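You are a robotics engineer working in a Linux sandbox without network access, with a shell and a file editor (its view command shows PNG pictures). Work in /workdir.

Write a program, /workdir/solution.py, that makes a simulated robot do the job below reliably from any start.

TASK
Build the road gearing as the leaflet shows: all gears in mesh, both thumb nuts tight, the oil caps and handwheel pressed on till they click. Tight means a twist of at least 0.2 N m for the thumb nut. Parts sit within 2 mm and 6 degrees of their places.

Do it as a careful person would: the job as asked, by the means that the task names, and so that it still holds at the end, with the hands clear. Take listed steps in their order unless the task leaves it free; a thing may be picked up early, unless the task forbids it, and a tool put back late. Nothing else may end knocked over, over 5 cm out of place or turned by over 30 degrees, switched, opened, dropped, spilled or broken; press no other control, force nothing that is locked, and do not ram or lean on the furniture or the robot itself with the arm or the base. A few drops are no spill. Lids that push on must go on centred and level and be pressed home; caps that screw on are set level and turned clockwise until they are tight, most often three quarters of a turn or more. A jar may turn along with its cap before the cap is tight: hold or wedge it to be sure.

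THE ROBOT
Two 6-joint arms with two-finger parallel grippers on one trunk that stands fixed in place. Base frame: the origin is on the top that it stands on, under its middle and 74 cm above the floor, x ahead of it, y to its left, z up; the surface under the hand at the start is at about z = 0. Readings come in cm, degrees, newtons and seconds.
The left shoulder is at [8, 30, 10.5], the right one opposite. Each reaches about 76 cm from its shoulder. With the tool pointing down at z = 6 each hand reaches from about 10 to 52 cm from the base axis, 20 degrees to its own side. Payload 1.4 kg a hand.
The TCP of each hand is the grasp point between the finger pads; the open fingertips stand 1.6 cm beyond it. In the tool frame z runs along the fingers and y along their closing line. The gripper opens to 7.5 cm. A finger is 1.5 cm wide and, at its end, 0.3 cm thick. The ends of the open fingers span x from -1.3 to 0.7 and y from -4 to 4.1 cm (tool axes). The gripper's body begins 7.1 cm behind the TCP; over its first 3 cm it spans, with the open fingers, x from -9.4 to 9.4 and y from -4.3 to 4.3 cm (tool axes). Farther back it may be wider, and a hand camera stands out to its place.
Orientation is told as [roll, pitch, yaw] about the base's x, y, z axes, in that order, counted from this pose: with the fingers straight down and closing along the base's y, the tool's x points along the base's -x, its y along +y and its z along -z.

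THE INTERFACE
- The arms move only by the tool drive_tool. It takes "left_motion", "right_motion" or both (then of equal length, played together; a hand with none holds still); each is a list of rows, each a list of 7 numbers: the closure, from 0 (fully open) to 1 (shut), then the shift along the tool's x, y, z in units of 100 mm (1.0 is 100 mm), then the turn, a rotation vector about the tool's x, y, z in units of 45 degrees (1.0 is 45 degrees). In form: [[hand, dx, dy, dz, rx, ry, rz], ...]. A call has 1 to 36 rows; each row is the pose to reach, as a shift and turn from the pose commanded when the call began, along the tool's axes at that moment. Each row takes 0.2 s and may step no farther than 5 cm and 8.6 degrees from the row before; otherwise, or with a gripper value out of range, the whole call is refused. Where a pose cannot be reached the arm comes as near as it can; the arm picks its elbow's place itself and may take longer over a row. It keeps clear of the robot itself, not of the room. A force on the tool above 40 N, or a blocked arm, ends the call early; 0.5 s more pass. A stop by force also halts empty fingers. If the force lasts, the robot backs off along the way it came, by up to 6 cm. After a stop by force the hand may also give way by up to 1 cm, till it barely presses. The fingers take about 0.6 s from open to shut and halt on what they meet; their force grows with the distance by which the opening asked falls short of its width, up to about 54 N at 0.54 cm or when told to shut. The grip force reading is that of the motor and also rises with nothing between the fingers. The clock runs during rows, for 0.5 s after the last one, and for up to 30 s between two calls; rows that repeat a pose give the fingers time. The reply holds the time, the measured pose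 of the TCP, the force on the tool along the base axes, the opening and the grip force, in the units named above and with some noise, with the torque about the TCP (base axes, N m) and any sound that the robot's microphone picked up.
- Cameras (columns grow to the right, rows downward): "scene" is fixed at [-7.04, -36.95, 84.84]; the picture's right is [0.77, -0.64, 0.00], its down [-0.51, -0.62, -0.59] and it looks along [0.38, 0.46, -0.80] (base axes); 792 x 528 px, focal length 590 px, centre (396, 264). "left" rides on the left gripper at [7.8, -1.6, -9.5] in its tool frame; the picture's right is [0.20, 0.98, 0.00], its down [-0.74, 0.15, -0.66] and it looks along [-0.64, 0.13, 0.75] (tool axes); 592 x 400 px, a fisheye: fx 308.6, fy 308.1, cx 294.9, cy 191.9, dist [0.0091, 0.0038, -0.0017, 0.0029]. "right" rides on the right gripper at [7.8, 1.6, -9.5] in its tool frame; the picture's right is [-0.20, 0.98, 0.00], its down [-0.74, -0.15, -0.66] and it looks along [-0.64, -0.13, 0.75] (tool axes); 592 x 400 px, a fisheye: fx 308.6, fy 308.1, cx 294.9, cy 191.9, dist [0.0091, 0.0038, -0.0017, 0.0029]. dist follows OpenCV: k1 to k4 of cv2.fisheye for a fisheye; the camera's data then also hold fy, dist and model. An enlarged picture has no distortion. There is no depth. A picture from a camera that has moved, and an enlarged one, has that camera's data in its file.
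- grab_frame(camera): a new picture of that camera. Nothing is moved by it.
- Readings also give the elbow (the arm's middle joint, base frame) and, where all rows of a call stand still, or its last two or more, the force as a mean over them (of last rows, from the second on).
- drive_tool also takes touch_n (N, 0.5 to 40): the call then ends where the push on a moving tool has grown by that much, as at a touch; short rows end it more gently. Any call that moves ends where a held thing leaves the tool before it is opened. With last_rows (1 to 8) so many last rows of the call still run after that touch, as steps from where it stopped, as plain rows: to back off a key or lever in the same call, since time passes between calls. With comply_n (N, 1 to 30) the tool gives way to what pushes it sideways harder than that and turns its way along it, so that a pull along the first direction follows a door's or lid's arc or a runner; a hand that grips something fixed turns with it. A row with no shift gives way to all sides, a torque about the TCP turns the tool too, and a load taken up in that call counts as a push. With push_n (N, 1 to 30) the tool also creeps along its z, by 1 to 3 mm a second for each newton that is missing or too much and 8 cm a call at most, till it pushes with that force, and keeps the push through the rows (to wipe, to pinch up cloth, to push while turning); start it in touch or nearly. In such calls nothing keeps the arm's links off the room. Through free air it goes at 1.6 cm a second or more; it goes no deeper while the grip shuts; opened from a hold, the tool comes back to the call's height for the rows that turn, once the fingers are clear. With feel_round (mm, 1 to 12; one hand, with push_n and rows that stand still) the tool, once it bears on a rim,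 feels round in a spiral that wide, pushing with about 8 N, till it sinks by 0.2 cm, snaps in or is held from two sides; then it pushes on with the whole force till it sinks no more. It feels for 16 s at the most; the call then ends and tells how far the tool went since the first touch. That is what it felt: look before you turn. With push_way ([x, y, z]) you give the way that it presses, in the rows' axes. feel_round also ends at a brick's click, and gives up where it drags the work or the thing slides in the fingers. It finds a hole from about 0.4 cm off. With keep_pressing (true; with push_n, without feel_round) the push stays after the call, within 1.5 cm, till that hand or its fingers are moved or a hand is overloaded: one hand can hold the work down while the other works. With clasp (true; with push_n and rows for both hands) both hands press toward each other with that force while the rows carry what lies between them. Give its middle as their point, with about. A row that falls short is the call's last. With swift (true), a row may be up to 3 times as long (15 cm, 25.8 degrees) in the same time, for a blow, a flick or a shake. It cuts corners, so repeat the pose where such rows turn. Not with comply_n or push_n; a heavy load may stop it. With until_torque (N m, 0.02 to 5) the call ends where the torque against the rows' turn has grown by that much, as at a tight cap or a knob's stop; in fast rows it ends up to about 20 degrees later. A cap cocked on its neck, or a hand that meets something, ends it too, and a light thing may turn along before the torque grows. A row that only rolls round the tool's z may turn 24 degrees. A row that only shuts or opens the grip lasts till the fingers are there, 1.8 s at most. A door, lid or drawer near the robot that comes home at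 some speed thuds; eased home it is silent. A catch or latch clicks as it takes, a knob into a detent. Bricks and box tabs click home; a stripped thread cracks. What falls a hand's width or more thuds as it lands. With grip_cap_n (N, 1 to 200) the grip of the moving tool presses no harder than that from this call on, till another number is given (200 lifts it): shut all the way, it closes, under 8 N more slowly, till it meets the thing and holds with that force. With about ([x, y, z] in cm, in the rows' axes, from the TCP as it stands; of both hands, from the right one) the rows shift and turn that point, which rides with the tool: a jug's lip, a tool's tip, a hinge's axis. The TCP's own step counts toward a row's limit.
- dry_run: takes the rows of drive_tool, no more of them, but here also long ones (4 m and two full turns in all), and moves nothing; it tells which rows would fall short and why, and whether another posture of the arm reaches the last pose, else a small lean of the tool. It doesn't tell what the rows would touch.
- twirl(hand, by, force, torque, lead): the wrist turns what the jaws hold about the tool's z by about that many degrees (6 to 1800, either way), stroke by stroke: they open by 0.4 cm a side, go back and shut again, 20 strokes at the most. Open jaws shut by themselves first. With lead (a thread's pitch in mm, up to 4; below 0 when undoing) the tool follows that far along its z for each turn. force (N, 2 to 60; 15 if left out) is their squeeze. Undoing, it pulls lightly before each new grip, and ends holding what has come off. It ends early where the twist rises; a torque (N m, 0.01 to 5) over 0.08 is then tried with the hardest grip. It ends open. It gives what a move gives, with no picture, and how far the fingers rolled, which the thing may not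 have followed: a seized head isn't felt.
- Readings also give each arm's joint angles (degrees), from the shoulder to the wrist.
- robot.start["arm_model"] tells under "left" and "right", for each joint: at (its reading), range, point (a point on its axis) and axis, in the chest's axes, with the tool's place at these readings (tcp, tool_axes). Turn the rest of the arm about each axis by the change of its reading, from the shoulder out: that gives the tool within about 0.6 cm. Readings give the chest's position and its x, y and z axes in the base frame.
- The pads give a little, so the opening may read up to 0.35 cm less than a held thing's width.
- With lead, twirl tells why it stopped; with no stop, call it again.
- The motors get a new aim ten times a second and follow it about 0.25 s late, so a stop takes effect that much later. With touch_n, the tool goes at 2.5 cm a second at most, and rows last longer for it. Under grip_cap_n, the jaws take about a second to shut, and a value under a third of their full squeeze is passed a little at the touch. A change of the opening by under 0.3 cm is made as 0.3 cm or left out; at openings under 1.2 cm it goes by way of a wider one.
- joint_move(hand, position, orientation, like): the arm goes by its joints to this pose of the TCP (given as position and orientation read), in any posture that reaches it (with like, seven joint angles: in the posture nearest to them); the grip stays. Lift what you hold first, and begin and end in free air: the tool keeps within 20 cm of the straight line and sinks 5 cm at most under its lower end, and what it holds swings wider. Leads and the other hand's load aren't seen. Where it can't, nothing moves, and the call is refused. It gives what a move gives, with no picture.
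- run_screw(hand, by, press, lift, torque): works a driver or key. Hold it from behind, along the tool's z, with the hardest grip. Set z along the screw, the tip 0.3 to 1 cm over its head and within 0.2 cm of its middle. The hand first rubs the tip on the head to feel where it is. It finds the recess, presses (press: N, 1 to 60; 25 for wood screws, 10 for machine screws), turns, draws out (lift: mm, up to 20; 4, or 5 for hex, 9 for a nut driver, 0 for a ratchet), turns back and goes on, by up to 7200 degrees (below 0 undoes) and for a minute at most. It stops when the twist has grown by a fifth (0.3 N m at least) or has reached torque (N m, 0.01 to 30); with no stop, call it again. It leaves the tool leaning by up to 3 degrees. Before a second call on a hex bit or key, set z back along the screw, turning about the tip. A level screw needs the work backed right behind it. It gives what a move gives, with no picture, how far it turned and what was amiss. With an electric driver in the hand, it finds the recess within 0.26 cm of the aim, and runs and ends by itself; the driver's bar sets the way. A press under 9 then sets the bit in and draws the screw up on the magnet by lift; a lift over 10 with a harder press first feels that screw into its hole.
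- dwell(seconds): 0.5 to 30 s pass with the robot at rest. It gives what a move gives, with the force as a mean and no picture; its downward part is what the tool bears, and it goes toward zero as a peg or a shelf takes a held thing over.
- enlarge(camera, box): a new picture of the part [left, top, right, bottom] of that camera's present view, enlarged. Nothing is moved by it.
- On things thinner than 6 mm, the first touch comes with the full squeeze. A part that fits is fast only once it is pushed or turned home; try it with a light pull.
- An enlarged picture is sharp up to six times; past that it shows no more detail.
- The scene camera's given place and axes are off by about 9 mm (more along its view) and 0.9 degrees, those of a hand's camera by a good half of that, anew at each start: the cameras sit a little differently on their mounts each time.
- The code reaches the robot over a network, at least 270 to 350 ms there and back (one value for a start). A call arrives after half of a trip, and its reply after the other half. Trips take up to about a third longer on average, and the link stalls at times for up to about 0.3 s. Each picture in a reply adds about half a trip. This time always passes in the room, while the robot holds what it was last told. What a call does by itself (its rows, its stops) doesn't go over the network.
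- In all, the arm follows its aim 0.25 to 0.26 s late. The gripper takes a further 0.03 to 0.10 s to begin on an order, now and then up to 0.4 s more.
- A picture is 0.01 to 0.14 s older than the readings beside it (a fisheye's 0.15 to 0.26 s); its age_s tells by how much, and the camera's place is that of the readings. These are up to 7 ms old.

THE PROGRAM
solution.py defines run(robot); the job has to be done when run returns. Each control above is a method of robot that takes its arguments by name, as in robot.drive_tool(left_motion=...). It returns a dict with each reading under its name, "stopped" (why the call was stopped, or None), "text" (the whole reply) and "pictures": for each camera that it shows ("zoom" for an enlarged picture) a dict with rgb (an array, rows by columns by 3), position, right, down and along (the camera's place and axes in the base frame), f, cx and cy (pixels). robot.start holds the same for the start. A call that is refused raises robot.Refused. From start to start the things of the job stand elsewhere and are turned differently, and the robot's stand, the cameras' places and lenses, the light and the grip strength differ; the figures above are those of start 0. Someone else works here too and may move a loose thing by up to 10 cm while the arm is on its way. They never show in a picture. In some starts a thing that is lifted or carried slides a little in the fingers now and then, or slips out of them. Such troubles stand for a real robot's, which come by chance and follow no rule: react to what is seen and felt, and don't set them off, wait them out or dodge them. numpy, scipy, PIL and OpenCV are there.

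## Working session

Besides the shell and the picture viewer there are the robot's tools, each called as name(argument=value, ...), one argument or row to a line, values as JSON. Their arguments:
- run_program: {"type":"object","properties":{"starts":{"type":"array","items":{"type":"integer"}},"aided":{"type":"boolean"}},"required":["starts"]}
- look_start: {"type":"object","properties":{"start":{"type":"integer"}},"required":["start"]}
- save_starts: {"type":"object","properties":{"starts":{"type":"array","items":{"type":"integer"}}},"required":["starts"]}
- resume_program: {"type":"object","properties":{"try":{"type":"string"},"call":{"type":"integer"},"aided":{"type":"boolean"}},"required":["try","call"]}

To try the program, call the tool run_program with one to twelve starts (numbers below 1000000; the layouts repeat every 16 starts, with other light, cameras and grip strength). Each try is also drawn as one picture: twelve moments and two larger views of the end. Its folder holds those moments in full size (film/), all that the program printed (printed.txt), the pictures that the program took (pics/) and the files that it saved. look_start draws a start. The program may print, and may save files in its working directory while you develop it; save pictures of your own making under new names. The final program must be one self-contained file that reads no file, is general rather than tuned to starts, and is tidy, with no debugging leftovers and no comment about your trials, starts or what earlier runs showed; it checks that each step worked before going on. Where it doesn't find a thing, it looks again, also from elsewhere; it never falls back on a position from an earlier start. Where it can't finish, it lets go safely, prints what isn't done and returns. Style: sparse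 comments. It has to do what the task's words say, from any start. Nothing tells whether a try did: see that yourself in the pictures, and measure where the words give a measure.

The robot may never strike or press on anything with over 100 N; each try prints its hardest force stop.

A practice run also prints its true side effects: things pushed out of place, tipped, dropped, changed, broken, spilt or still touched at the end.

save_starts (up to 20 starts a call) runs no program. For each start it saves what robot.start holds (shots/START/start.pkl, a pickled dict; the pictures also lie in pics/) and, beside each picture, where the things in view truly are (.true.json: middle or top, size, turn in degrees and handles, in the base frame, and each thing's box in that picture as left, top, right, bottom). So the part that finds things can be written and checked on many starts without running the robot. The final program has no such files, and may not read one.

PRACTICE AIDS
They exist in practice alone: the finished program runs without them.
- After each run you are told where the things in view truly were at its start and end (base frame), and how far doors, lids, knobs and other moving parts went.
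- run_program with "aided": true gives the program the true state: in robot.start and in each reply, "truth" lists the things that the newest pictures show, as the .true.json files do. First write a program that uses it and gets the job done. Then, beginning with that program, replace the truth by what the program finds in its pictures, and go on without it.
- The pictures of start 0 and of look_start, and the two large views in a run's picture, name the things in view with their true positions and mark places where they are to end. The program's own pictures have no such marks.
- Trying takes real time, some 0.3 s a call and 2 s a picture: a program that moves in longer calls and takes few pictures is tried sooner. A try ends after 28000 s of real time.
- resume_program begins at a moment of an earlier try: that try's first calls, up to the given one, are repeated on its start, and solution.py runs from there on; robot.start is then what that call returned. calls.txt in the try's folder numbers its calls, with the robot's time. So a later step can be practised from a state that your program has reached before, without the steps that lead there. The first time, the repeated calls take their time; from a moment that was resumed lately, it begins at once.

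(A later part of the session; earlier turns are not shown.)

```bash
cd /workdir && ls -la . src exp runs && wc -l src/*.py
```

```text
.:
total 92
drwxr-xr-x 10 agent agent  4096 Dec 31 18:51 .
drwxr-xr-x 22 root  root   4096 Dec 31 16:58 ..
drwxr-xr-x  2 agent agent  4096 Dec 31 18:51 __pycache__
-rw-r--r--  1 agent agent  1020 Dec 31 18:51 dev.py
-rw-r--r--  1 agent agent   160 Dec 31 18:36 dev0.py
drwxr-xr-x  2 agent agent  4096 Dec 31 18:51 exp
-rwxr-xr-x  1 agent agent   111 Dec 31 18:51 mk
drwxr-xr-x  2 agent agent  4096 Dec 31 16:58 pics
-rwxr-xr-x  1 agent agent   124 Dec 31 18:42 py
drwxr-xr-x 14 agent agent  4096 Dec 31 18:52 runs
drwxr-xr-x 18 agent agent  4096 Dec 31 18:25 shots
-rw-r--r--  1 agent agent 25184 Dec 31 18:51 solution.py
drwxr-xr-x  2 agent agent  4096 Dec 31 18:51 src
drwxr-xr-x  3 agent agent  4096 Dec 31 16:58 start0
-rw-r--r--  1 agent agent   729 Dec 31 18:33 tools.py
drwxr-xr-x  2 agent agent  4096 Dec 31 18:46 v

exp:
total 48
drwxr-xr-x  2 agent agent 4096 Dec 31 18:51 .
drwxr-xr-x 10 agent agent 4096 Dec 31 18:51 ..
-rw-r--r--  1 agent agent 3598 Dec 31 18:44 ba.py
-rw-r--r--  1 agent agent 1627 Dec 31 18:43 ba2.py
-rw-r--r--  1 agent agent 3613 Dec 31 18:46 ba3.py
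-rw-r--r--  1 agent agent  432 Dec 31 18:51 devlib.py
-rw-r--r--  1 agent agent  838 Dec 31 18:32 e1.py
-rw-r--r--  1 agent agent 1266 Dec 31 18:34 e2.py
-rw-r--r--  1 agent agent 1394 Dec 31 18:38 e3.py
-rw-r--r--  1 agent agent 2886 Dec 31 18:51 e4.py
-rw-r--r--  1 agent agent 2587 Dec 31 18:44 kfit.py
-rw-r--r--  1 agent agent 2080 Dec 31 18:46 kfit2.py

runs:
total 56
drwxr-xr-x 14 agent agent 4096 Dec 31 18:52 .
drwxr-xr-x 10 agent agent 4096 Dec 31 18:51 ..
drwxr-xr-x  4 agent agent 4096 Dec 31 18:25 002_start0
drwxr-xr-x  4 agent agent 4096 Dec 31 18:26 003_start0
drwxr-xr-x  4 agent agent 4096 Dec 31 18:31 004_start0
drwxr-xr-x  4 agent agent 4096 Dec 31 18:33 005_start0
drwxr-xr-x  4 agent agent 4096 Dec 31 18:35 006_start0
drwxr-xr-x  4 agent agent 4096 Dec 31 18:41 007_start0
drwxr-xr-x  4 agent agent 4096 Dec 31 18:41 007_start4
drwxr-xr-x  4 agent agent 4096 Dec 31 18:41 007_start5
drwxr-xr-x  4 agent agent 4096 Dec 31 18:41 007_start7
drwxr-xr-x  4 agent agent 4096 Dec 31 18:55 008_start0
drwxr-xr-x  4 agent agent 4096 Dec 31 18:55 008_start3
drwxr-xr-x  4 agent agent 4096 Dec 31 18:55 008_start8

src:
total 48
drwxr-xr-x  2 agent agent 4096 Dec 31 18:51 .
drwxr-xr-x 10 agent agent 4096 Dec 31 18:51 ..
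-rw-r--r--  1 agent agent 2895 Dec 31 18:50 10_math.py
-rw-r--r--  1 agent agent 1342 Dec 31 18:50 20_kin.py
-rw-r--r--  1 agent agent 7465 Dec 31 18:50 30_view.py
-rw-r--r--  1 agent agent 2258 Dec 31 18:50 40_bed.py
-rw-r--r--  1 agent agent 7906 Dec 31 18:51 50_arm.py
-rw-r--r--  1 agent agent 2138 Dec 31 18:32 base0.py
-rw-r--r--  1 agent agent 2567 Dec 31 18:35 cam.py
-rw-r--r--  1 agent agent 2937 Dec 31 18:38 kin0.py
  122 src/10_math.py
   30 src/20_kin.py
  168 src/30_view.py
   53 src/40_bed.py
  170 src/50_arm.py
   48 src/base0.py
   62 src/cam.py
   56 src/kin0.py
  709 total
```

```bash
cd /workdir && cat src/10_math.py src/20_kin.py src/30_view.py
```

```text
"""Builds the road gearing of the leaflet with two arms and their hand cameras.

Lengths are in cm. The world frame lies on the table under the middle of the bed plate,
with y along the row of bushes toward the pinion end.
"""
import itertools
from dataclasses import dataclass, field

import cv2
import numpy as np
from scipy.ndimage import gaussian_filter1d
from scipy.spatial.transform import Rotation

cv2.setNumThreads(1)
EX, EY, EZ = np.eye(3)
DOWN = np.diag([-1.0, 1.0, -1.0])
DEG = np.pi / 180


class Trouble(Exception):
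    """A step did not work."""


# ---------------------------------------------------------------- geometry

def norm(v):
    return np.linalg.norm(v, axis=-1)


def unit(v):
    v = np.asarray(v, float)
    return v / np.maximum(norm(v), 1e-12)[..., None]


def rot(v):
    v = np.asarray(v, float)
    if v.ndim == 1:
        return cv2.Rodrigues(v)[0]
    return Rotation.from_rotvec(v.reshape(-1, 3)).as_matrix().reshape(v.shape + (3,))


def spin(axis, angle):
    return rot(np.multiply.outer(angle, axis))


def rotvec(R):
    return Rotation.from_matrix(R).as_rotvec()


def pose(R=np.eye(3), p=(0, 0, 0)):
    R, p = np.asarray(R, float), np.asarray(p, float)
    T = np.zeros(np.broadcast_shapes(R.shape[:-2], p.shape[:-1]) + (4, 4))
    T[..., :3, :3], T[..., :3, 3], T[..., 3, 3] = R, p, 1
    return T


def inv(T):
    R = np.swapaxes(T[..., :3, :3], -1, -2)
    return pose(R, -(R @ T[..., :3, 3:])[..., 0])


def apply(T, X):
    X = np.asarray(X, float)
    if X.ndim == 1:
        return T[..., :3, :3] @ X + T[..., :3, 3]
    return X @ np.swapaxes(T[..., :3, :3], -1, -2) + T[..., None, :3, 3]


def twist(d):
    d = np.asarray(d, float)
    return pose(rot(d[..., 3:]), d[..., :3])


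def untwist(T):
    return np.concatenate([T[..., :3, 3], rotvec(T[..., :3, :3])], -1)


def shifted(T, v):
    return pose(p=v) @ T


def turned(T, about, axis, angle):
    return pose(p=about) @ pose(spin(axis, angle)) @ pose(p=-np.asarray(about, float)) @ T


def aligning(a, b):
    c = np.cross(a, b)
    s = norm(c)
    if s < 1e-9:
        return np.eye(3) if np.dot(a, b) > 0 else spin(unit(np.cross(a, [0.6, 0.8, 0.0])), np.pi)
    return rot(c / s * np.arctan2(s, np.dot(a, b)))


def angle_between(a, b):
    return np.arccos(np.clip(np.dot(unit(a), unit(b)), -1, 1))


def wrap(a, period=2 * np.pi):
    return (a + period / 2) % period - period / 2


def heading(v):
    return np.arctan2(v[..., 1], v[..., 0])


def ring(a):
    return np.stack([np.cos(a), np.sin(a), np.zeros_like(a)], -1)


def around(n):
    return np.arange(n) * (2 * np.pi / n)


def grid(*axes):
    return np.stack(np.meshgrid(*axes, indexing='ij'), -1).reshape(-1, len(axes))


def tool_pose(p, yaw, pitch=0.0):
    """Fingers down, then pitched about their closing line (below 0: the camera goes lower)."""
    return pose(spin(EZ, yaw) @ spin(EY, pitch) @ DOWN, p)


# ---------------------------------------------------------------- kinematics

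UPPER, FORE, BEND, WRIST, SHOULDER = 26.4, 25.224, 13.76 * DEG, 7.4, 2.0
TCP = np.array([4.4, 0.0, 16.63])


def joints_to_pose(q):
    """Tool pose in the frame of the arm's first joint."""
    q0, q1, q2, q3, q4, q5 = np.moveaxis(np.asarray(q, float), -1, 0)
    a, b = q1 + q2 - BEND, q1 + q2 + q3
    r = SHOULDER + UPPER * np.sin(q1) + FORE * np.sin(a) + WRIST * np.sin(b)
    z = UPPER * np.cos(q1) + FORE * np.cos(a) + WRIST * np.cos(b)
    R = spin(EZ, q0) @ spin(EY, b - np.pi) @ spin(EX, q4) @ spin(EZ, q5) @ DOWN
    return pose(R, np.stack([r * np.cos(q0), r * np.sin(q0), z], -1) + R @ TCP)


def pose_to_joints(T):
    W = T[..., :3, 3] - T[..., :3, :3] @ TCP
    q0 = heading(W)
    R = spin(EZ, -q0) @ T[..., :3, :3] @ DOWN
    b = np.arctan2(R[..., 0, 2], R[..., 2, 2])
    q4 = -np.arcsin(np.clip(R[..., 1, 2], -1, 1))
    q5 = np.arctan2(R[..., 1, 0], R[..., 1, 1])
    r, z = norm(W[..., :2]) - SHOULDER + WRIST * np.sin(b), W[..., 2] + WRIST * np.cos(b)
    c = (r * r + z * z - UPPER ** 2 - FORE ** 2) / (2 * UPPER * FORE)
    e = np.arccos(np.where(np.abs(c) < 1, c, np.nan))
    q1 = np.arctan2(r, z) - np.arctan2(FORE * np.sin(e), UPPER + FORE * np.cos(e))
    return np.stack([q0, q1, e + BEND, b + np.pi - q1 - e - BEND, q4, q5], -1)


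# ---------------------------------------------------------------- pictures

class View:
    """A picture with its lens model; T is the camera's pose in the world."""

    def __init__(self, pic):
        self.img = np.asarray(pic['rgb'], np.float32)
        self.h, self.w = self.img.shape[:2]
        u, _, vt = np.linalg.svd(np.array([pic['right'], pic['down'], pic['along']], float).T)
        self.read = self.T = pose(u @ vt, pic['position'])
        self.f = np.array([pic['f'], pic.get('fy', pic['f'])], float)
        self.k = np.array(pic['dist'], float) if pic.get('model') == 'fisheye' else None
        self.c = np.array([pic['cx'], pic['cy']], float) - 0.5
        self.hidden = np.zeros((self.h, self.w), np.uint8)
        self.tensors = {}

    def pixels(self, P):
        if self.k is None:
            return self.c + self.f * P[..., :2] / np.maximum(P[..., 2:], 0.3)
        r = np.maximum(norm(P[..., :2]), 1e-9)
        a = np.arctan2(r, P[..., 2])
        s, k = np.minimum(a * a, 1.7), self.k
        d = a * (1 + s * (k[0] + s * (k[1] + s * (k[2] + s * k[3]))))
        return self.c + self.f * P[..., :2] * (d / r)[..., None]

    def project(self, X):
        return self.pixels(apply(inv(self.T), X))

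    def rays(self, uv):
        q = (np.asarray(uv, float) - self.c) / self.f
        if self.k is None:
            return unit(np.concatenate([q, np.ones_like(q[..., :1])], -1)) @ self.T[:3, :3].T
        d = np.maximum(norm(q), 1e-9)
        a, k = d, self.k
        for _ in range(5):
            s = a * a
            a = d / (1 + s * (k[0] + s * (k[1] + s * (k[2] + s * k[3]))))
        return np.concatenate([q * (np.sin(a) / d)[..., None], np.cos(a)[..., None]], -1) @ self.T[:3, :3].T

    def on_plane(self, uv, z):
        d = self.rays(uv)
        return self.T[:3, 3] + d * ((z - self.T[2, 3]) / np.minimum(d[..., 2:], -1e-3))

    def scale(self, X):
        """Pixels per cm at X."""
        P = apply(inv(self.T), X)
        return self.f[0] / (norm(P) if self.k is not None else max(P[2], 1.0))

    def sample(self, uv, img=None):
        img = self.img if img is None else img
        flat = np.asarray(uv, np.float32).reshape(-1, 2)
        padded = np.concatenate([flat, np.zeros((-len(flat) % 512 + 512, 2), np.float32)]).reshape(-1, 512, 2)
        out = cv2.remap(img, padded, None, cv2.INTER_LINEAR, borderMode=cv2.BORDER_REPLICATE)
        return out.reshape((-1,) + img.shape[2:])[:len(flat)].reshape(np.shape(uv)[:-1] + img.shape[2:])

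    def inside(self, uv, margin=2):
        return np.all((uv > margin) & (uv < np.array([self.w, self.h]) - 1 - margin), -1)

    def shows(self, uv, margin=2):
        return self.inside(uv, margin) & (self.sample(uv, self.hidden) == 0)

    def paint(self, mask, X, grow=0, value=1):
        """Marks the convex hull of the world points X."""
        P = apply(inv(self.T), X)
        P = P[P[:, 2] > 0.5]
        if len(P) > 2:
            hull = cv2.convexHull(np.clip(self.pixels(P), -4000, 4000).round().astype(np.int32))
            cv2.fillConvexPoly(mask, hull, value)
            if grow >= 1:
                cv2.polylines(mask, [hull], True, value, int(2 * grow))

    def tensor(self, sigma):
        """Colour edge strength and direction as a doubled-angle vector."""
        sigma = 0.7 * 1.4 ** round(np.log(max(sigma, 0.7) / 0.7) / np.log(1.4))
        if sigma not in self.tensors:
            img = cv2.GaussianBlur(np.sqrt(self.img + 8), (0, 0), sigma)
            gx, gy = (cv2.Sobel(img, cv2.CV_32F, *d, scale=sigma / 8) for d in ((1, 0), (0, 1)))
            t = np.stack([(gx * gx - gy * gy).sum(2), 2 * (gx * gy).sum(2)], 2)
            m = np.sqrt(norm(t))[..., None] + 1e-6
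            self.tensors[sigma] = t / (m * (m + EDGE_LEVEL)) * (self.hidden == 0)[..., None]
        return self.tensors[sigma]


EDGE_LEVEL = 0.25


@dataclass
class Contour:
    """Points on a body's edges, their tangents, and (if known) the colour mix that falls across each."""
    X: np.ndarray
    D: np.ndarray
    mix: np.ndarray = None
    check: object = None


def image_normals(view, M, c):
    uv = view.pixels(apply(M, c.X))
    t = unit(view.pixels(apply(M, c.X + 0.01 * c.D)) - uv)
    return uv, np.stack([-t[:, 1], t[:, 0]], 1)


def trace(view, uv, n, reach, mix=None):
    """Offset along n and strength of the best edge near each point."""
    step = 0.5 if reach < 10 else 1.0
    s = np.arange(-np.ceil(reach) - 3, np.ceil(reach) + 3.01, step)
    line, t = uv[:, None] + s[None, :, None] * n[:, None], n[:, None, ::-1] * [1, -1]
    colours = sum(view.sample(line + k * t) for k in (-1.2, 0, 1.2)) / 3
    slope = gaussian_filter1d(colours, max(0.9, reach / 8) / step, axis=1, order=1) / step
    g = norm(slope) if mix is None else -(slope * mix[:, None]).sum(2)
    peak = np.zeros_like(g, bool)
    peak[:, 1:-1] = (g[:, 1:-1] >= g[:, :-2]) & (g[:, 1:-1] >= g[:, 2:]) & (np.abs(s[1:-1]) <= reach)
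    merit = np.where(peak, np.maximum(g, 0) ** (0.6 if mix is None else 1) * np.exp(-0.7 * (s / reach) ** 2), 0)
    i, k = np.clip(merit.argmax(1), 1, len(s) - 2), np.arange(len(g))
    a, b, c = g[k, i - 1], g[k, i], g[k, i + 1]
    sub = np.clip(0.5 * (a - c) / np.minimum(a - 2 * b + c, -1e-9), -1, 1)
    return s[i] + sub * step, np.where(merit[k, i] > 0, b, 0)


@dataclass
class Fit:
    T: np.ndarray
    cov: np.ndarray
    support: float
    count: int


def refine(view, T, frame, cov, contour, reaches, prior=None, noise=1.0):
    """Moves the body at world pose T till its edges meet the picture's; cov is of a twist in frame."""
    C, F = inv(view.T) @ frame, inv(frame) @ (T if prior is None else prior)
    d, info = untwist(inv(frame) @ T @ inv(F)), np.linalg.inv(cov)
    H, support, count = info, 0.0, 0
    for reach in reaches:
        M = C @ twist(d) @ F
        c = contour(view.T @ M)
        uv, n = image_normals(view, M, c)
        seen = view.shows(uv, reach / 2 + 2)
        if seen.sum() < 6:
            return Fit(T, cov, 0.0, 0)
        X, uv, n = c.X[seen], uv[seen], n[seen]
        offset, strength = trace(view, uv, n, reach, None if c.mix is None else c.mix[seen])
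        found = uv + offset[:, None] * n
        weight = np.clip((strength - 1.0) / (strength + 3.0), 0, 1) * view.shows(found)
        if c.check:
            weight = weight * c.check(view, found, n, seen)
        width = max(0.22 * reach, 0.4)
        for _ in range(4):
            steps = d + np.vstack([np.zeros(6), 1e-4 * np.eye(6)])
            e = ((view.pixels(apply(C @ twist(steps) @ F, X)) - found) * n).sum(-1)
            J, e = (e[1:] - e[0]).T / 1e-4, e[0]
            w = weight / (1 + (e / width) ** 2) ** 1.5 / max(noise, width) ** 2
            H = J.T @ (J * w[:, None]) + info
            d = d - np.linalg.solve(H, J.T @ (w * e) + info @ d)
        good = (weight > 0.2) & (np.abs(e) < max(0.45 * reach, 0.8))
        support, count = good.mean(), good.sum()
    return Fit(frame @ twist(d) @ F, np.linalg.inv(H), support, count)


def edge_scores(view, poses, c, sigma):
    """How well the contour lies on edges, for each of the similar world poses."""
    M = inv(view.T) @ poses
    _, n = image_normals(view, M[len(M) // 2], c)
    uv = view.pixels(apply(M, c.X))
    doubled = np.stack([n[:, 0] ** 2 - n[:, 1] ** 2, 2 * n[:, 0] * n[:, 1]], 1)
    value = (view.sample(uv, view.tensor(sigma)) * doubled).sum(-1)
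    seen = view.shows(uv)
    return (value * seen).sum(1) / (seen.sum(1) + 0.15 * len(n) + 1)
```

```bash
cd /workdir && cat src/40_bed.py src/50_arm.py exp/devlib.py exp/e4.py dev.py tools.py mk py
```

```text
# ---------------------------------------------------------------- the bed

PLATE = np.array([4.585, 14.95, 2.3])
BUSH_Y = 0.495 + 5.1 * np.array([1.5, 0.5, -0.5, -1.5])
BUSH_TOP = PLATE[2] + 0.99
BOLTS = grid([-3.587, 3.587], [-13.95, 13.95], [PLATE[2] + 0.39])


def redness(c):
    return (c[..., 0] - c[..., 1]) / (c.sum(-1) + 30)


def bed_contour(view, fine=True):
    def contour(T):
        X, N = [], []
        for normal, n in ((EX, 70), (-EX, 70), (EY, 26), (-EY, 26)):
            along = np.abs(normal[[1, 0, 2]])
            X.append((normal + EZ + np.linspace(-0.96, 0.96, n)[:, None] * along) * PLATE)
            N.append(np.tile(normal, (n, 1)))
        rim = sum(map(len, X))
        if fine:
            for centres, r, n in ((grid([0], BUSH_Y, [BUSH_TOP]), 1.185, 28), (BOLTS, 0.528, 18)):
                X += [c + r * ring(around(n)) for c in centres]
                N += [ring(around(n))] * len(centres)
        X, N = np.concatenate(X), np.concatenate(N)
        c = Contour(X, np.cross(EZ, N))
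        M = inv(view.T) @ T
        uv, n = image_normals(view, M, c)
        side = ((view.pixels(apply(M, X - 0.45 * EZ)) - uv) * n).sum(1)
        plate = np.arange(len(X)) < rim
        mix = np.where(plate[:, None], np.where((side[:, None] > 0) & fine, EX, EX - 1.3 * EY), EY)
        keep = ~plate | (side < 0.2) | (side > 1.5) | (not fine)
        plate = plate[keep]

        def check(v, found, normal, seen):
            inner, outer = v.sample(found - 2.5 * normal), v.sample(found + 2.5 * normal)
            return np.where(plate[seen], (redness(inner) > 0.15) & (redness(v.sample(found - 6 * normal)) > 0.15)
                            & (outer[:, 0] > 1.05 * outer[:, 2]), redness(outer) > 0.1)
        return Contour(X[keep], c.D[keep], mix[keep], check)
    return contour


def sight_bed(view, cov, reaches):
    """Corrects view.T by the bed plate; cov is of a twist in the camera's frame."""
    start, T = view.T, np.eye(4)
    coarse = [r for r in reaches if r > 8]
    if coarse:
        T = refine(view, T, start, cov, bed_contour(view, False), coarse).T
    fit = refine(view, T, start, cov, bed_contour(view), reaches[len(coarse):], prior=np.eye(4), noise=0.7)
    fit.T = inv(fit.T) @ start
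    return fit


# ---------------------------------------------------------------- an arm

ERROR_SPREAD = np.array([0.01, 0.012, 0.025, 0.045, 0.045, 0.045] + [0.4] * 3 + [0.007] * 3 + [1.0] * 3)
MODEL_NOISE = np.diag([0.1] * 3 + [0.25 * DEG] * 3) ** 2
LAG = 0.2 * DEG
FULL_GAP = 7.5


class Arm:
    """One arm. Its poses are true ones in the world; error holds the joints' offsets, the camera's and the stand's."""

    def __init__(self, robot, name):
        self.robot, self.name, self.reply = robot, name, robot.start
        model = robot.start['arm_model'][name]
        self.root = pose(p=np.add([*model['point'][0][:2], model['point'][1][2]], [0, 0, robot.start['chest position'][2]]))
        span = np.array(model['range'], float)[[0, 1, 3, 4, 5, 6]] - np.array([0, 0, 0, 0, 90, 0])[:, None]
        span *= np.sign([model['axis'][0][2], 1, 1, 1, 1, 1])[:, None]
        self.low, self.high = span.min(1) * DEG, span.max(1) * DEG
        self.first = View(robot.start['pictures'][name])
        self.lens = inv(self.reading()) @ self.first.read
        self.station = np.eye(4)
        self.error, self.spread = np.zeros(15), np.diag(ERROR_SPREAD ** 2)
        self.sightings, self.mount_seen = [], None
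        self.fix = np.eye(4)
        self.command = self.reading()
        self.opening, self.squeeze = FULL_GAP, None

    def get(self, key):
        return np.array(self.reply[f'{self.name}_{key}'], float)

    def reading(self):
        roll, pitch, yaw = self.get('orientation') * DEG
        return pose(spin(EZ, yaw) @ spin(EY, pitch) @ spin(EX, roll) @ DOWN, self.get('position'))

    def read_joints(self, T):
        return pose_to_joints(inv(self.root) @ T)

    @property
    def q(self):
        return self.read_joints(self.reading())

    @property
    def gap(self):
        return float(self.get('finger_gap'))

    def base(self, error=None):
        return self.station @ self.root @ pose(p=(self.error if error is None else error)[12:])

    def mount(self, error=None):
        return twist((self.error if error is None else error)[6:12]) @ self.lens

    def forward(self, q, error=None):
        return self.base(error) @ joints_to_pose(q + (self.error if error is None else error)[:6])

    def inverse(self, T):
        return pose_to_joints(inv(self.base()) @ T) - self.error[:6]

    def slack(self, q):
        return np.nan_to_num(np.minimum(q - self.low, self.high - q).min(-1), nan=-1.0)

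    @property
    def T(self):
        return self.forward(self.q) @ self.fix

    def camera_misfit(self, error, q, T):
        return untwist(inv(T) @ self.forward(q, error) @ self.mount(error))

    def calibrate(self):
        q, T, root = (np.array(a) for a in zip(*self.sightings))

        def residuals(e):
            r = (root @ self.camera_misfit(e, q, T)[..., None])[..., 0]
            r = r / np.maximum(1, norm(r) / 4)[:, None] ** 0.5
            seen = [] if self.mount_seen is None else self.mount_seen[1] @ (e[6:12] - self.mount_seen[0])
            return np.concatenate([r.ravel(), e / ERROR_SPREAD, seen])
        for _ in range(3):
            r = residuals(self.error)
            J = np.stack([(residuals(self.error + 1e-5 * d) - r) / 1e-5 for d in np.eye(15)], 1)
            self.spread = np.linalg.inv(J.T @ J)
            self.error = self.error - self.spread @ J.T @ r

    def camera_doubt(self, q):
        T = self.forward(q) @ self.mount()
        J = np.stack([self.camera_misfit(self.error + 1e-5 * d, q, T) / 1e-5 for d in np.eye(15)], 1)
        return J @ self.spread @ J.T + MODEL_NOISE

    def picture(self, box=None):
        if box is None:
            view = View(self.robot.grab_frame(camera=self.name)['pictures'][self.name])
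        else:
            view = View(self.robot.enlarge(camera=self.name, box=[int(round(b)) for b in box])['pictures']['zoom'])
        view.q = self.read_joints(view.read @ inv(self.lens))
        view.T = self.forward(view.q) @ self.fix @ self.mount()
        return view

    def zoom(self, centre, radius):
        """An enlarged picture of a ball in the world, or None where it is out of view."""
        view = self.first
        view.T = self.T @ self.mount()
        size = np.array([view.w, view.h])
        uv, half = view.project(centre), np.clip(radius * view.scale(centre), 40, view.h / 2 - 1)
        if not view.inside(uv, 3):
            return None
        uv = np.clip(uv, half, size - half)
        return self.picture([*(uv - half), *(uv + half)])

    def localise(self, view, learn=True):
        """Corrects the view and the arm's pose by the bed plate, if enough of it shows."""
        doubt = self.camera_doubt(view.q)
        vague = np.sqrt(np.trace(doubt[3:, 3:])) > 1.5 * DEG
        view.T = self.forward(view.q) @ self.mount()
        fit = sight_bed(view, 2 * doubt, [40, 25, 14, 7, 4, 2.5, 2] if vague else [12, 6, 3.5, 2.5, 2])
        if fit.count < (200 if vague else 50) or fit.support < (0.7 if vague else 0.35):
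            view.T = self.forward(view.q) @ self.fix @ self.mount()
            return False
        if learn and fit.count > 140 and all(np.abs(view.q - s[0]).max() > 6 * DEG for s in self.sightings):
            self.sightings.append((view.q, fit.T, np.linalg.cholesky(np.linalg.inv(MODEL_NOISE + 4 * fit.cov)).T))
            self.calibrate()
        view.T = fit.T
        self.fix = inv(self.forward(view.q)) @ fit.T @ inv(self.mount())
        return True

    def drive(self, poses, **options):
        """Plays poses (as the robot reads them), one a row. Returns why it stopped, or None."""
        poses = list(poses)
        while poses:
            steps = untwist(inv(self.command) @ np.array(poses[:36]))
            wide = np.flatnonzero(norm(steps[:, 3:]) > 165 * DEG)
            steps = steps[:wide[0]] if len(wide) else steps
            rows = [[1 - self.opening / FULL_GAP, *(s[:3] / 10), *(s[3:] / (45 * DEG))] for s in steps]
            if self.squeeze is not None:
                options['grip_cap_n'] = self.squeeze
            self.reply = self.robot.drive_tool(**{f'{self.name}_motion': [[float(x) for x in r] for r in rows]}, **options)
            self.command, poses = poses[len(rows) - 1], poses[len(rows):]
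            if self.reply['stopped']:
                self.command = self.reading()
                return self.reply['stopped']
        return None

    def play(self, path, pace=3.5, rest=1, **options):
        """Follows a dense path of joint readings, easing in and out; pace is in cm a row."""
        poses = self.root @ joints_to_pose(path)
        hops = untwist(inv(poses[:-1]) @ poses[1:])
        effort = np.maximum(norm(hops[:, :3]) / pace, norm(hops[:, 3:]) / min(7.5 * DEG, pace * 4 * DEG))
        length = np.concatenate([[0], np.cumsum(effort + 1e-9)])
        n = int(np.ceil(length[-1])) + (2 if length[-1] > 1.5 else 0)
        speed = np.minimum(np.minimum(np.arange(1, n + 1), np.arange(n, 0, -1)) / 2, 1)
        marks = np.cumsum(speed) / speed.sum() * length[-1]
        q = np.stack([np.interp(marks, length, path[:, j]) for j in range(6)], 1)
        poses = list(self.root @ joints_to_pose(q))
        return self.drive(poses + poses[-1:] * rest, **options)

    def travel(self, stops, pace=3.5):
        """Goes by joints through the given joint readings."""
        path = joint_path([self.read_joints(self.command), *stops])
        self.fix = np.eye(4)
        stopped = self.play(path, pace)
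        if stopped:
            raise Trouble(f'the {self.name} arm was stopped: {stopped}')
        felt = self.root @ joints_to_pose(self.q + LAG * np.sign(path[-1] - path[-2]))
        self.command = self.command @ twist(0.4 * untwist(inv(self.command) @ felt))


def joint_path(stops, step=1.5 * DEG):
    path = [np.array(stops[:1])]
    for a, b in zip(stops, stops[1:]):
        path.append(np.linspace(a, b, int(np.abs(b - a).max() / step) + 2)[1:])
    return np.concatenate(path)


import pickle, time
LOG = []
def log(*a):
    with open('log.txt', 'a') as f: print(*[np.round(x, 2).tolist() if isinstance(x, (np.ndarray, float)) else x for x in a], file=f)
def keep(tag, arm, v):
    LOG.append(dict(tag=tag, h=arm.name, rgb=v.img.astype(np.uint8), f=v.f, c=v.c, k=v.k, T=v.T, read=v.read, q=v.q, gap=arm.gap, tool=arm.T, mount=arm.mount(), lens=arm.lens))
def save():
    pickle.dump(LOG, open('log.pkl', 'wb'))
def run(robot):
    L, R = Arm(robot, 'left'), Arm(robot, 'right')
    y0 = max(t['centre'][1] for t in robot.start['truth'] if t['name'] == 'pillar') + 21.9
    rng = np.random.default_rng(2)
    pts = np.array([[0, 0, 1.6], [0, 4, 1.6], [0, -4, 1.6], [9.5, 0, -9.5], [-9, 4, -7], [-9, -4, -7]])
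    def safe(A, q):
        P = apply(A.forward(joint_path([A.q, q])), pts)
        return A.slack(q) > 3 * DEG and P[..., 2].min() > 11.5 and P[..., 0].max() < 23
    def park(A):
        s = 1 if A is L else -1
        A.travel([A.inverse(tool_pose([0.5, s * 42 - y0, 16], s * 30 * DEG, -10 * DEG))])
    for A in (L, R):
        A.station = pose(p=[-25.5, -y0, 0])
        A.travel([A.inverse(tool_pose([6.5, (30 if A is L else -30) - y0, 14], 0, -5 * DEG))]); park(A)
    for A in (L, R):
        n = 0
        while n < 14:
            T = tool_pose([rng.uniform(-13, 8), rng.uniform(-22, 22), rng.uniform(13.5, 20)], rng.uniform(-np.pi, np.pi), rng.uniform(-35, 35) * DEG)
            q = A.inverse(T)
            if A.slack(q) < 3 * DEG or not safe(A, q): continue
            v = A.first; v.T = T @ A.mount()
            uv = v.project(grid([-4, 4], [-14, 0, 14], [2.3]))
            if not (v.inside(uv, 15) & (uv[:, 1] < 230)).sum() >= 5: continue
            A.travel([q]); n += 1
            v = A.picture(); ok = A.localise(v); keep('full', A, v)
            log(A.name, ok, untwist(A.fix) / [1, 1, 1, DEG, DEG, DEG], A.error[:6] / DEG, A.error[6:9], A.error[12:])
            if ok and n > 4:
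                spots = [([0, 12.7, 8], 3.5), ([0, -12.7, 8], 3.5), ([0, 3, 3], 2.5), ([11, 9, 2], 5), ([11, -9, 2], 5), ([11, 0, 2], 5)]
                for t in robot.start['truth']:
                    if t['name'] != 'bearing bridge': spots.append((np.add(t['centre'], [-25.5, -y0, 0]), max(t['size']) * .65))
                spots.append(([17.2, -25.7, 3], 3.5))
                good = [s for s in spots if v.inside(v.project(s[0]), 30) and v.project(s[0])[1] < 190 and norm(s[0] - v.T[:3, 3]) < 32]
                for i in rng.permutation(len(good))[:4]:
                    z = A.zoom(np.array(good[i][0], float), good[i][1]); keep(('zoom', good[i][0]), A, z)
        for gap in (7.5, 5, 2.5, 1.2, 0):
            A.opening = gap; A.drive([A.command] * 5)
            keep('fingers', A, A.picture()); keep('fingerz', A, A.picture([190, 60, 410, 280]))
        A.opening = 7.5
        park(A)
    R.travel([R.inverse(tool_pose([-2, -14, 14], 0, -3 * DEG))])
    for k, (p, yaw, pitch) in enumerate([([-1, 9, 16], -90, -45), ([-10, 6, 16], -60, -45), ([10, 8, 16], -115, -45)]):
        q = L.inverse(tool_pose(p, yaw * DEG, pitch * DEG))
        if L.slack(q) < 2 * DEG: log('skip', k); continue
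        L.travel([q]); v = L.picture(); keep('side', L, v); LOG[-1]['other'] = R.T
        keep('sidez', L, L.zoom(apply(R.T, [-3, 0, -4]), 8)); LOG[-1]['other'] = R.T
    save()
import glob as _g, pickle, time
for _f in sorted(_g.glob('/workdir/src/[0-9]*.py')): exec(compile(open(_f).read(),_f,'exec'))
from tools import *
np.set_printoptions(precision=2, suppress=True, linewidth=170)
def read_pose(r,h):
    a=np.radians(r[h+'_orientation']); return pose(spin(EZ,a[2])@spin(EY,a[1])@spin(EX,a[0])@DOWN,r[h+'_position'])
def overlay(v, items, z=1):
    im=np.ascontiguousarray(np.clip(v.img,0,255).astype(np.uint8))
    if z!=1: im=cv2.resize(im,None,fx=z,fy=z,interpolation=cv2.INTER_CUBIC)
    for k,X in enumerate(items):
        col=[(0,255,255),(255,0,255),(0,255,0),(255,255,0)][k%4]
        for u in v.project(X):
            if abs(u).max()<5000: cv2.circle(im,tuple(int(x) for x in ((u+.5)*z-.5)*8),7,col,-1,cv2.LINE_AA,3)
    return im
def view_of(d):
    v=View.__new__(View); v.img=d['rgb'].astype(np.float32); v.h,v.w=v.img.shape[:2]; v.f,v.c,v.k,v.T,v.read,v.q=d['f'],d['c'],d['k'],d['T'],d['read'],d['q']
    v.hidden=np.zeros((v.h,v.w),np.uint8); v.tensors={}; v.d=d
    return v
import pickle, cv2, numpy as np, glob
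def load(run):
    d = glob.glob(f'/workdir/runs/{run:03d}_*')[0] if isinstance(run,int) else run
    return pickle.load(open(d+'/log.pkl','rb'))
def sheet(ims, cols, name, size=None, labels=None):
    if size: ims=[cv2.resize(i,size,interpolation=cv2.INTER_AREA) for i in ims]
    h=max(i.shape[0] for i in ims); w=max(i.shape[1] for i in ims)
    rows=(len(ims)+cols-1)//cols
    out=np.zeros((rows*h,cols*w,3),np.uint8)
    for k,i in enumerate(ims):
        y,x=k//cols*h,k%cols*w
        out[y:y+i.shape[0],x:x+i.shape[1]]=i
        if labels is not None: cv2.putText(out,str(labels[k]),(x+4,y+16),0,.5,(255,255,0),1,cv2.LINE_AA)
    cv2.imwrite(f'/workdir/v/{name}.png',out[...,::-1])
#!/bin/bash
cd /workdir; cat src/[0-9]*.py exp/devlib.py "$@" > solution.py; python3 -m py_compile solution.py
#!/bin/bash
cd /workdir; PYTHONPATH=$PYTHONPATH:/workdir:/workdir/exp OMP_NUM_THREADS=1 OPENBLAS_NUM_THREADS=1 python3 "$@"
```

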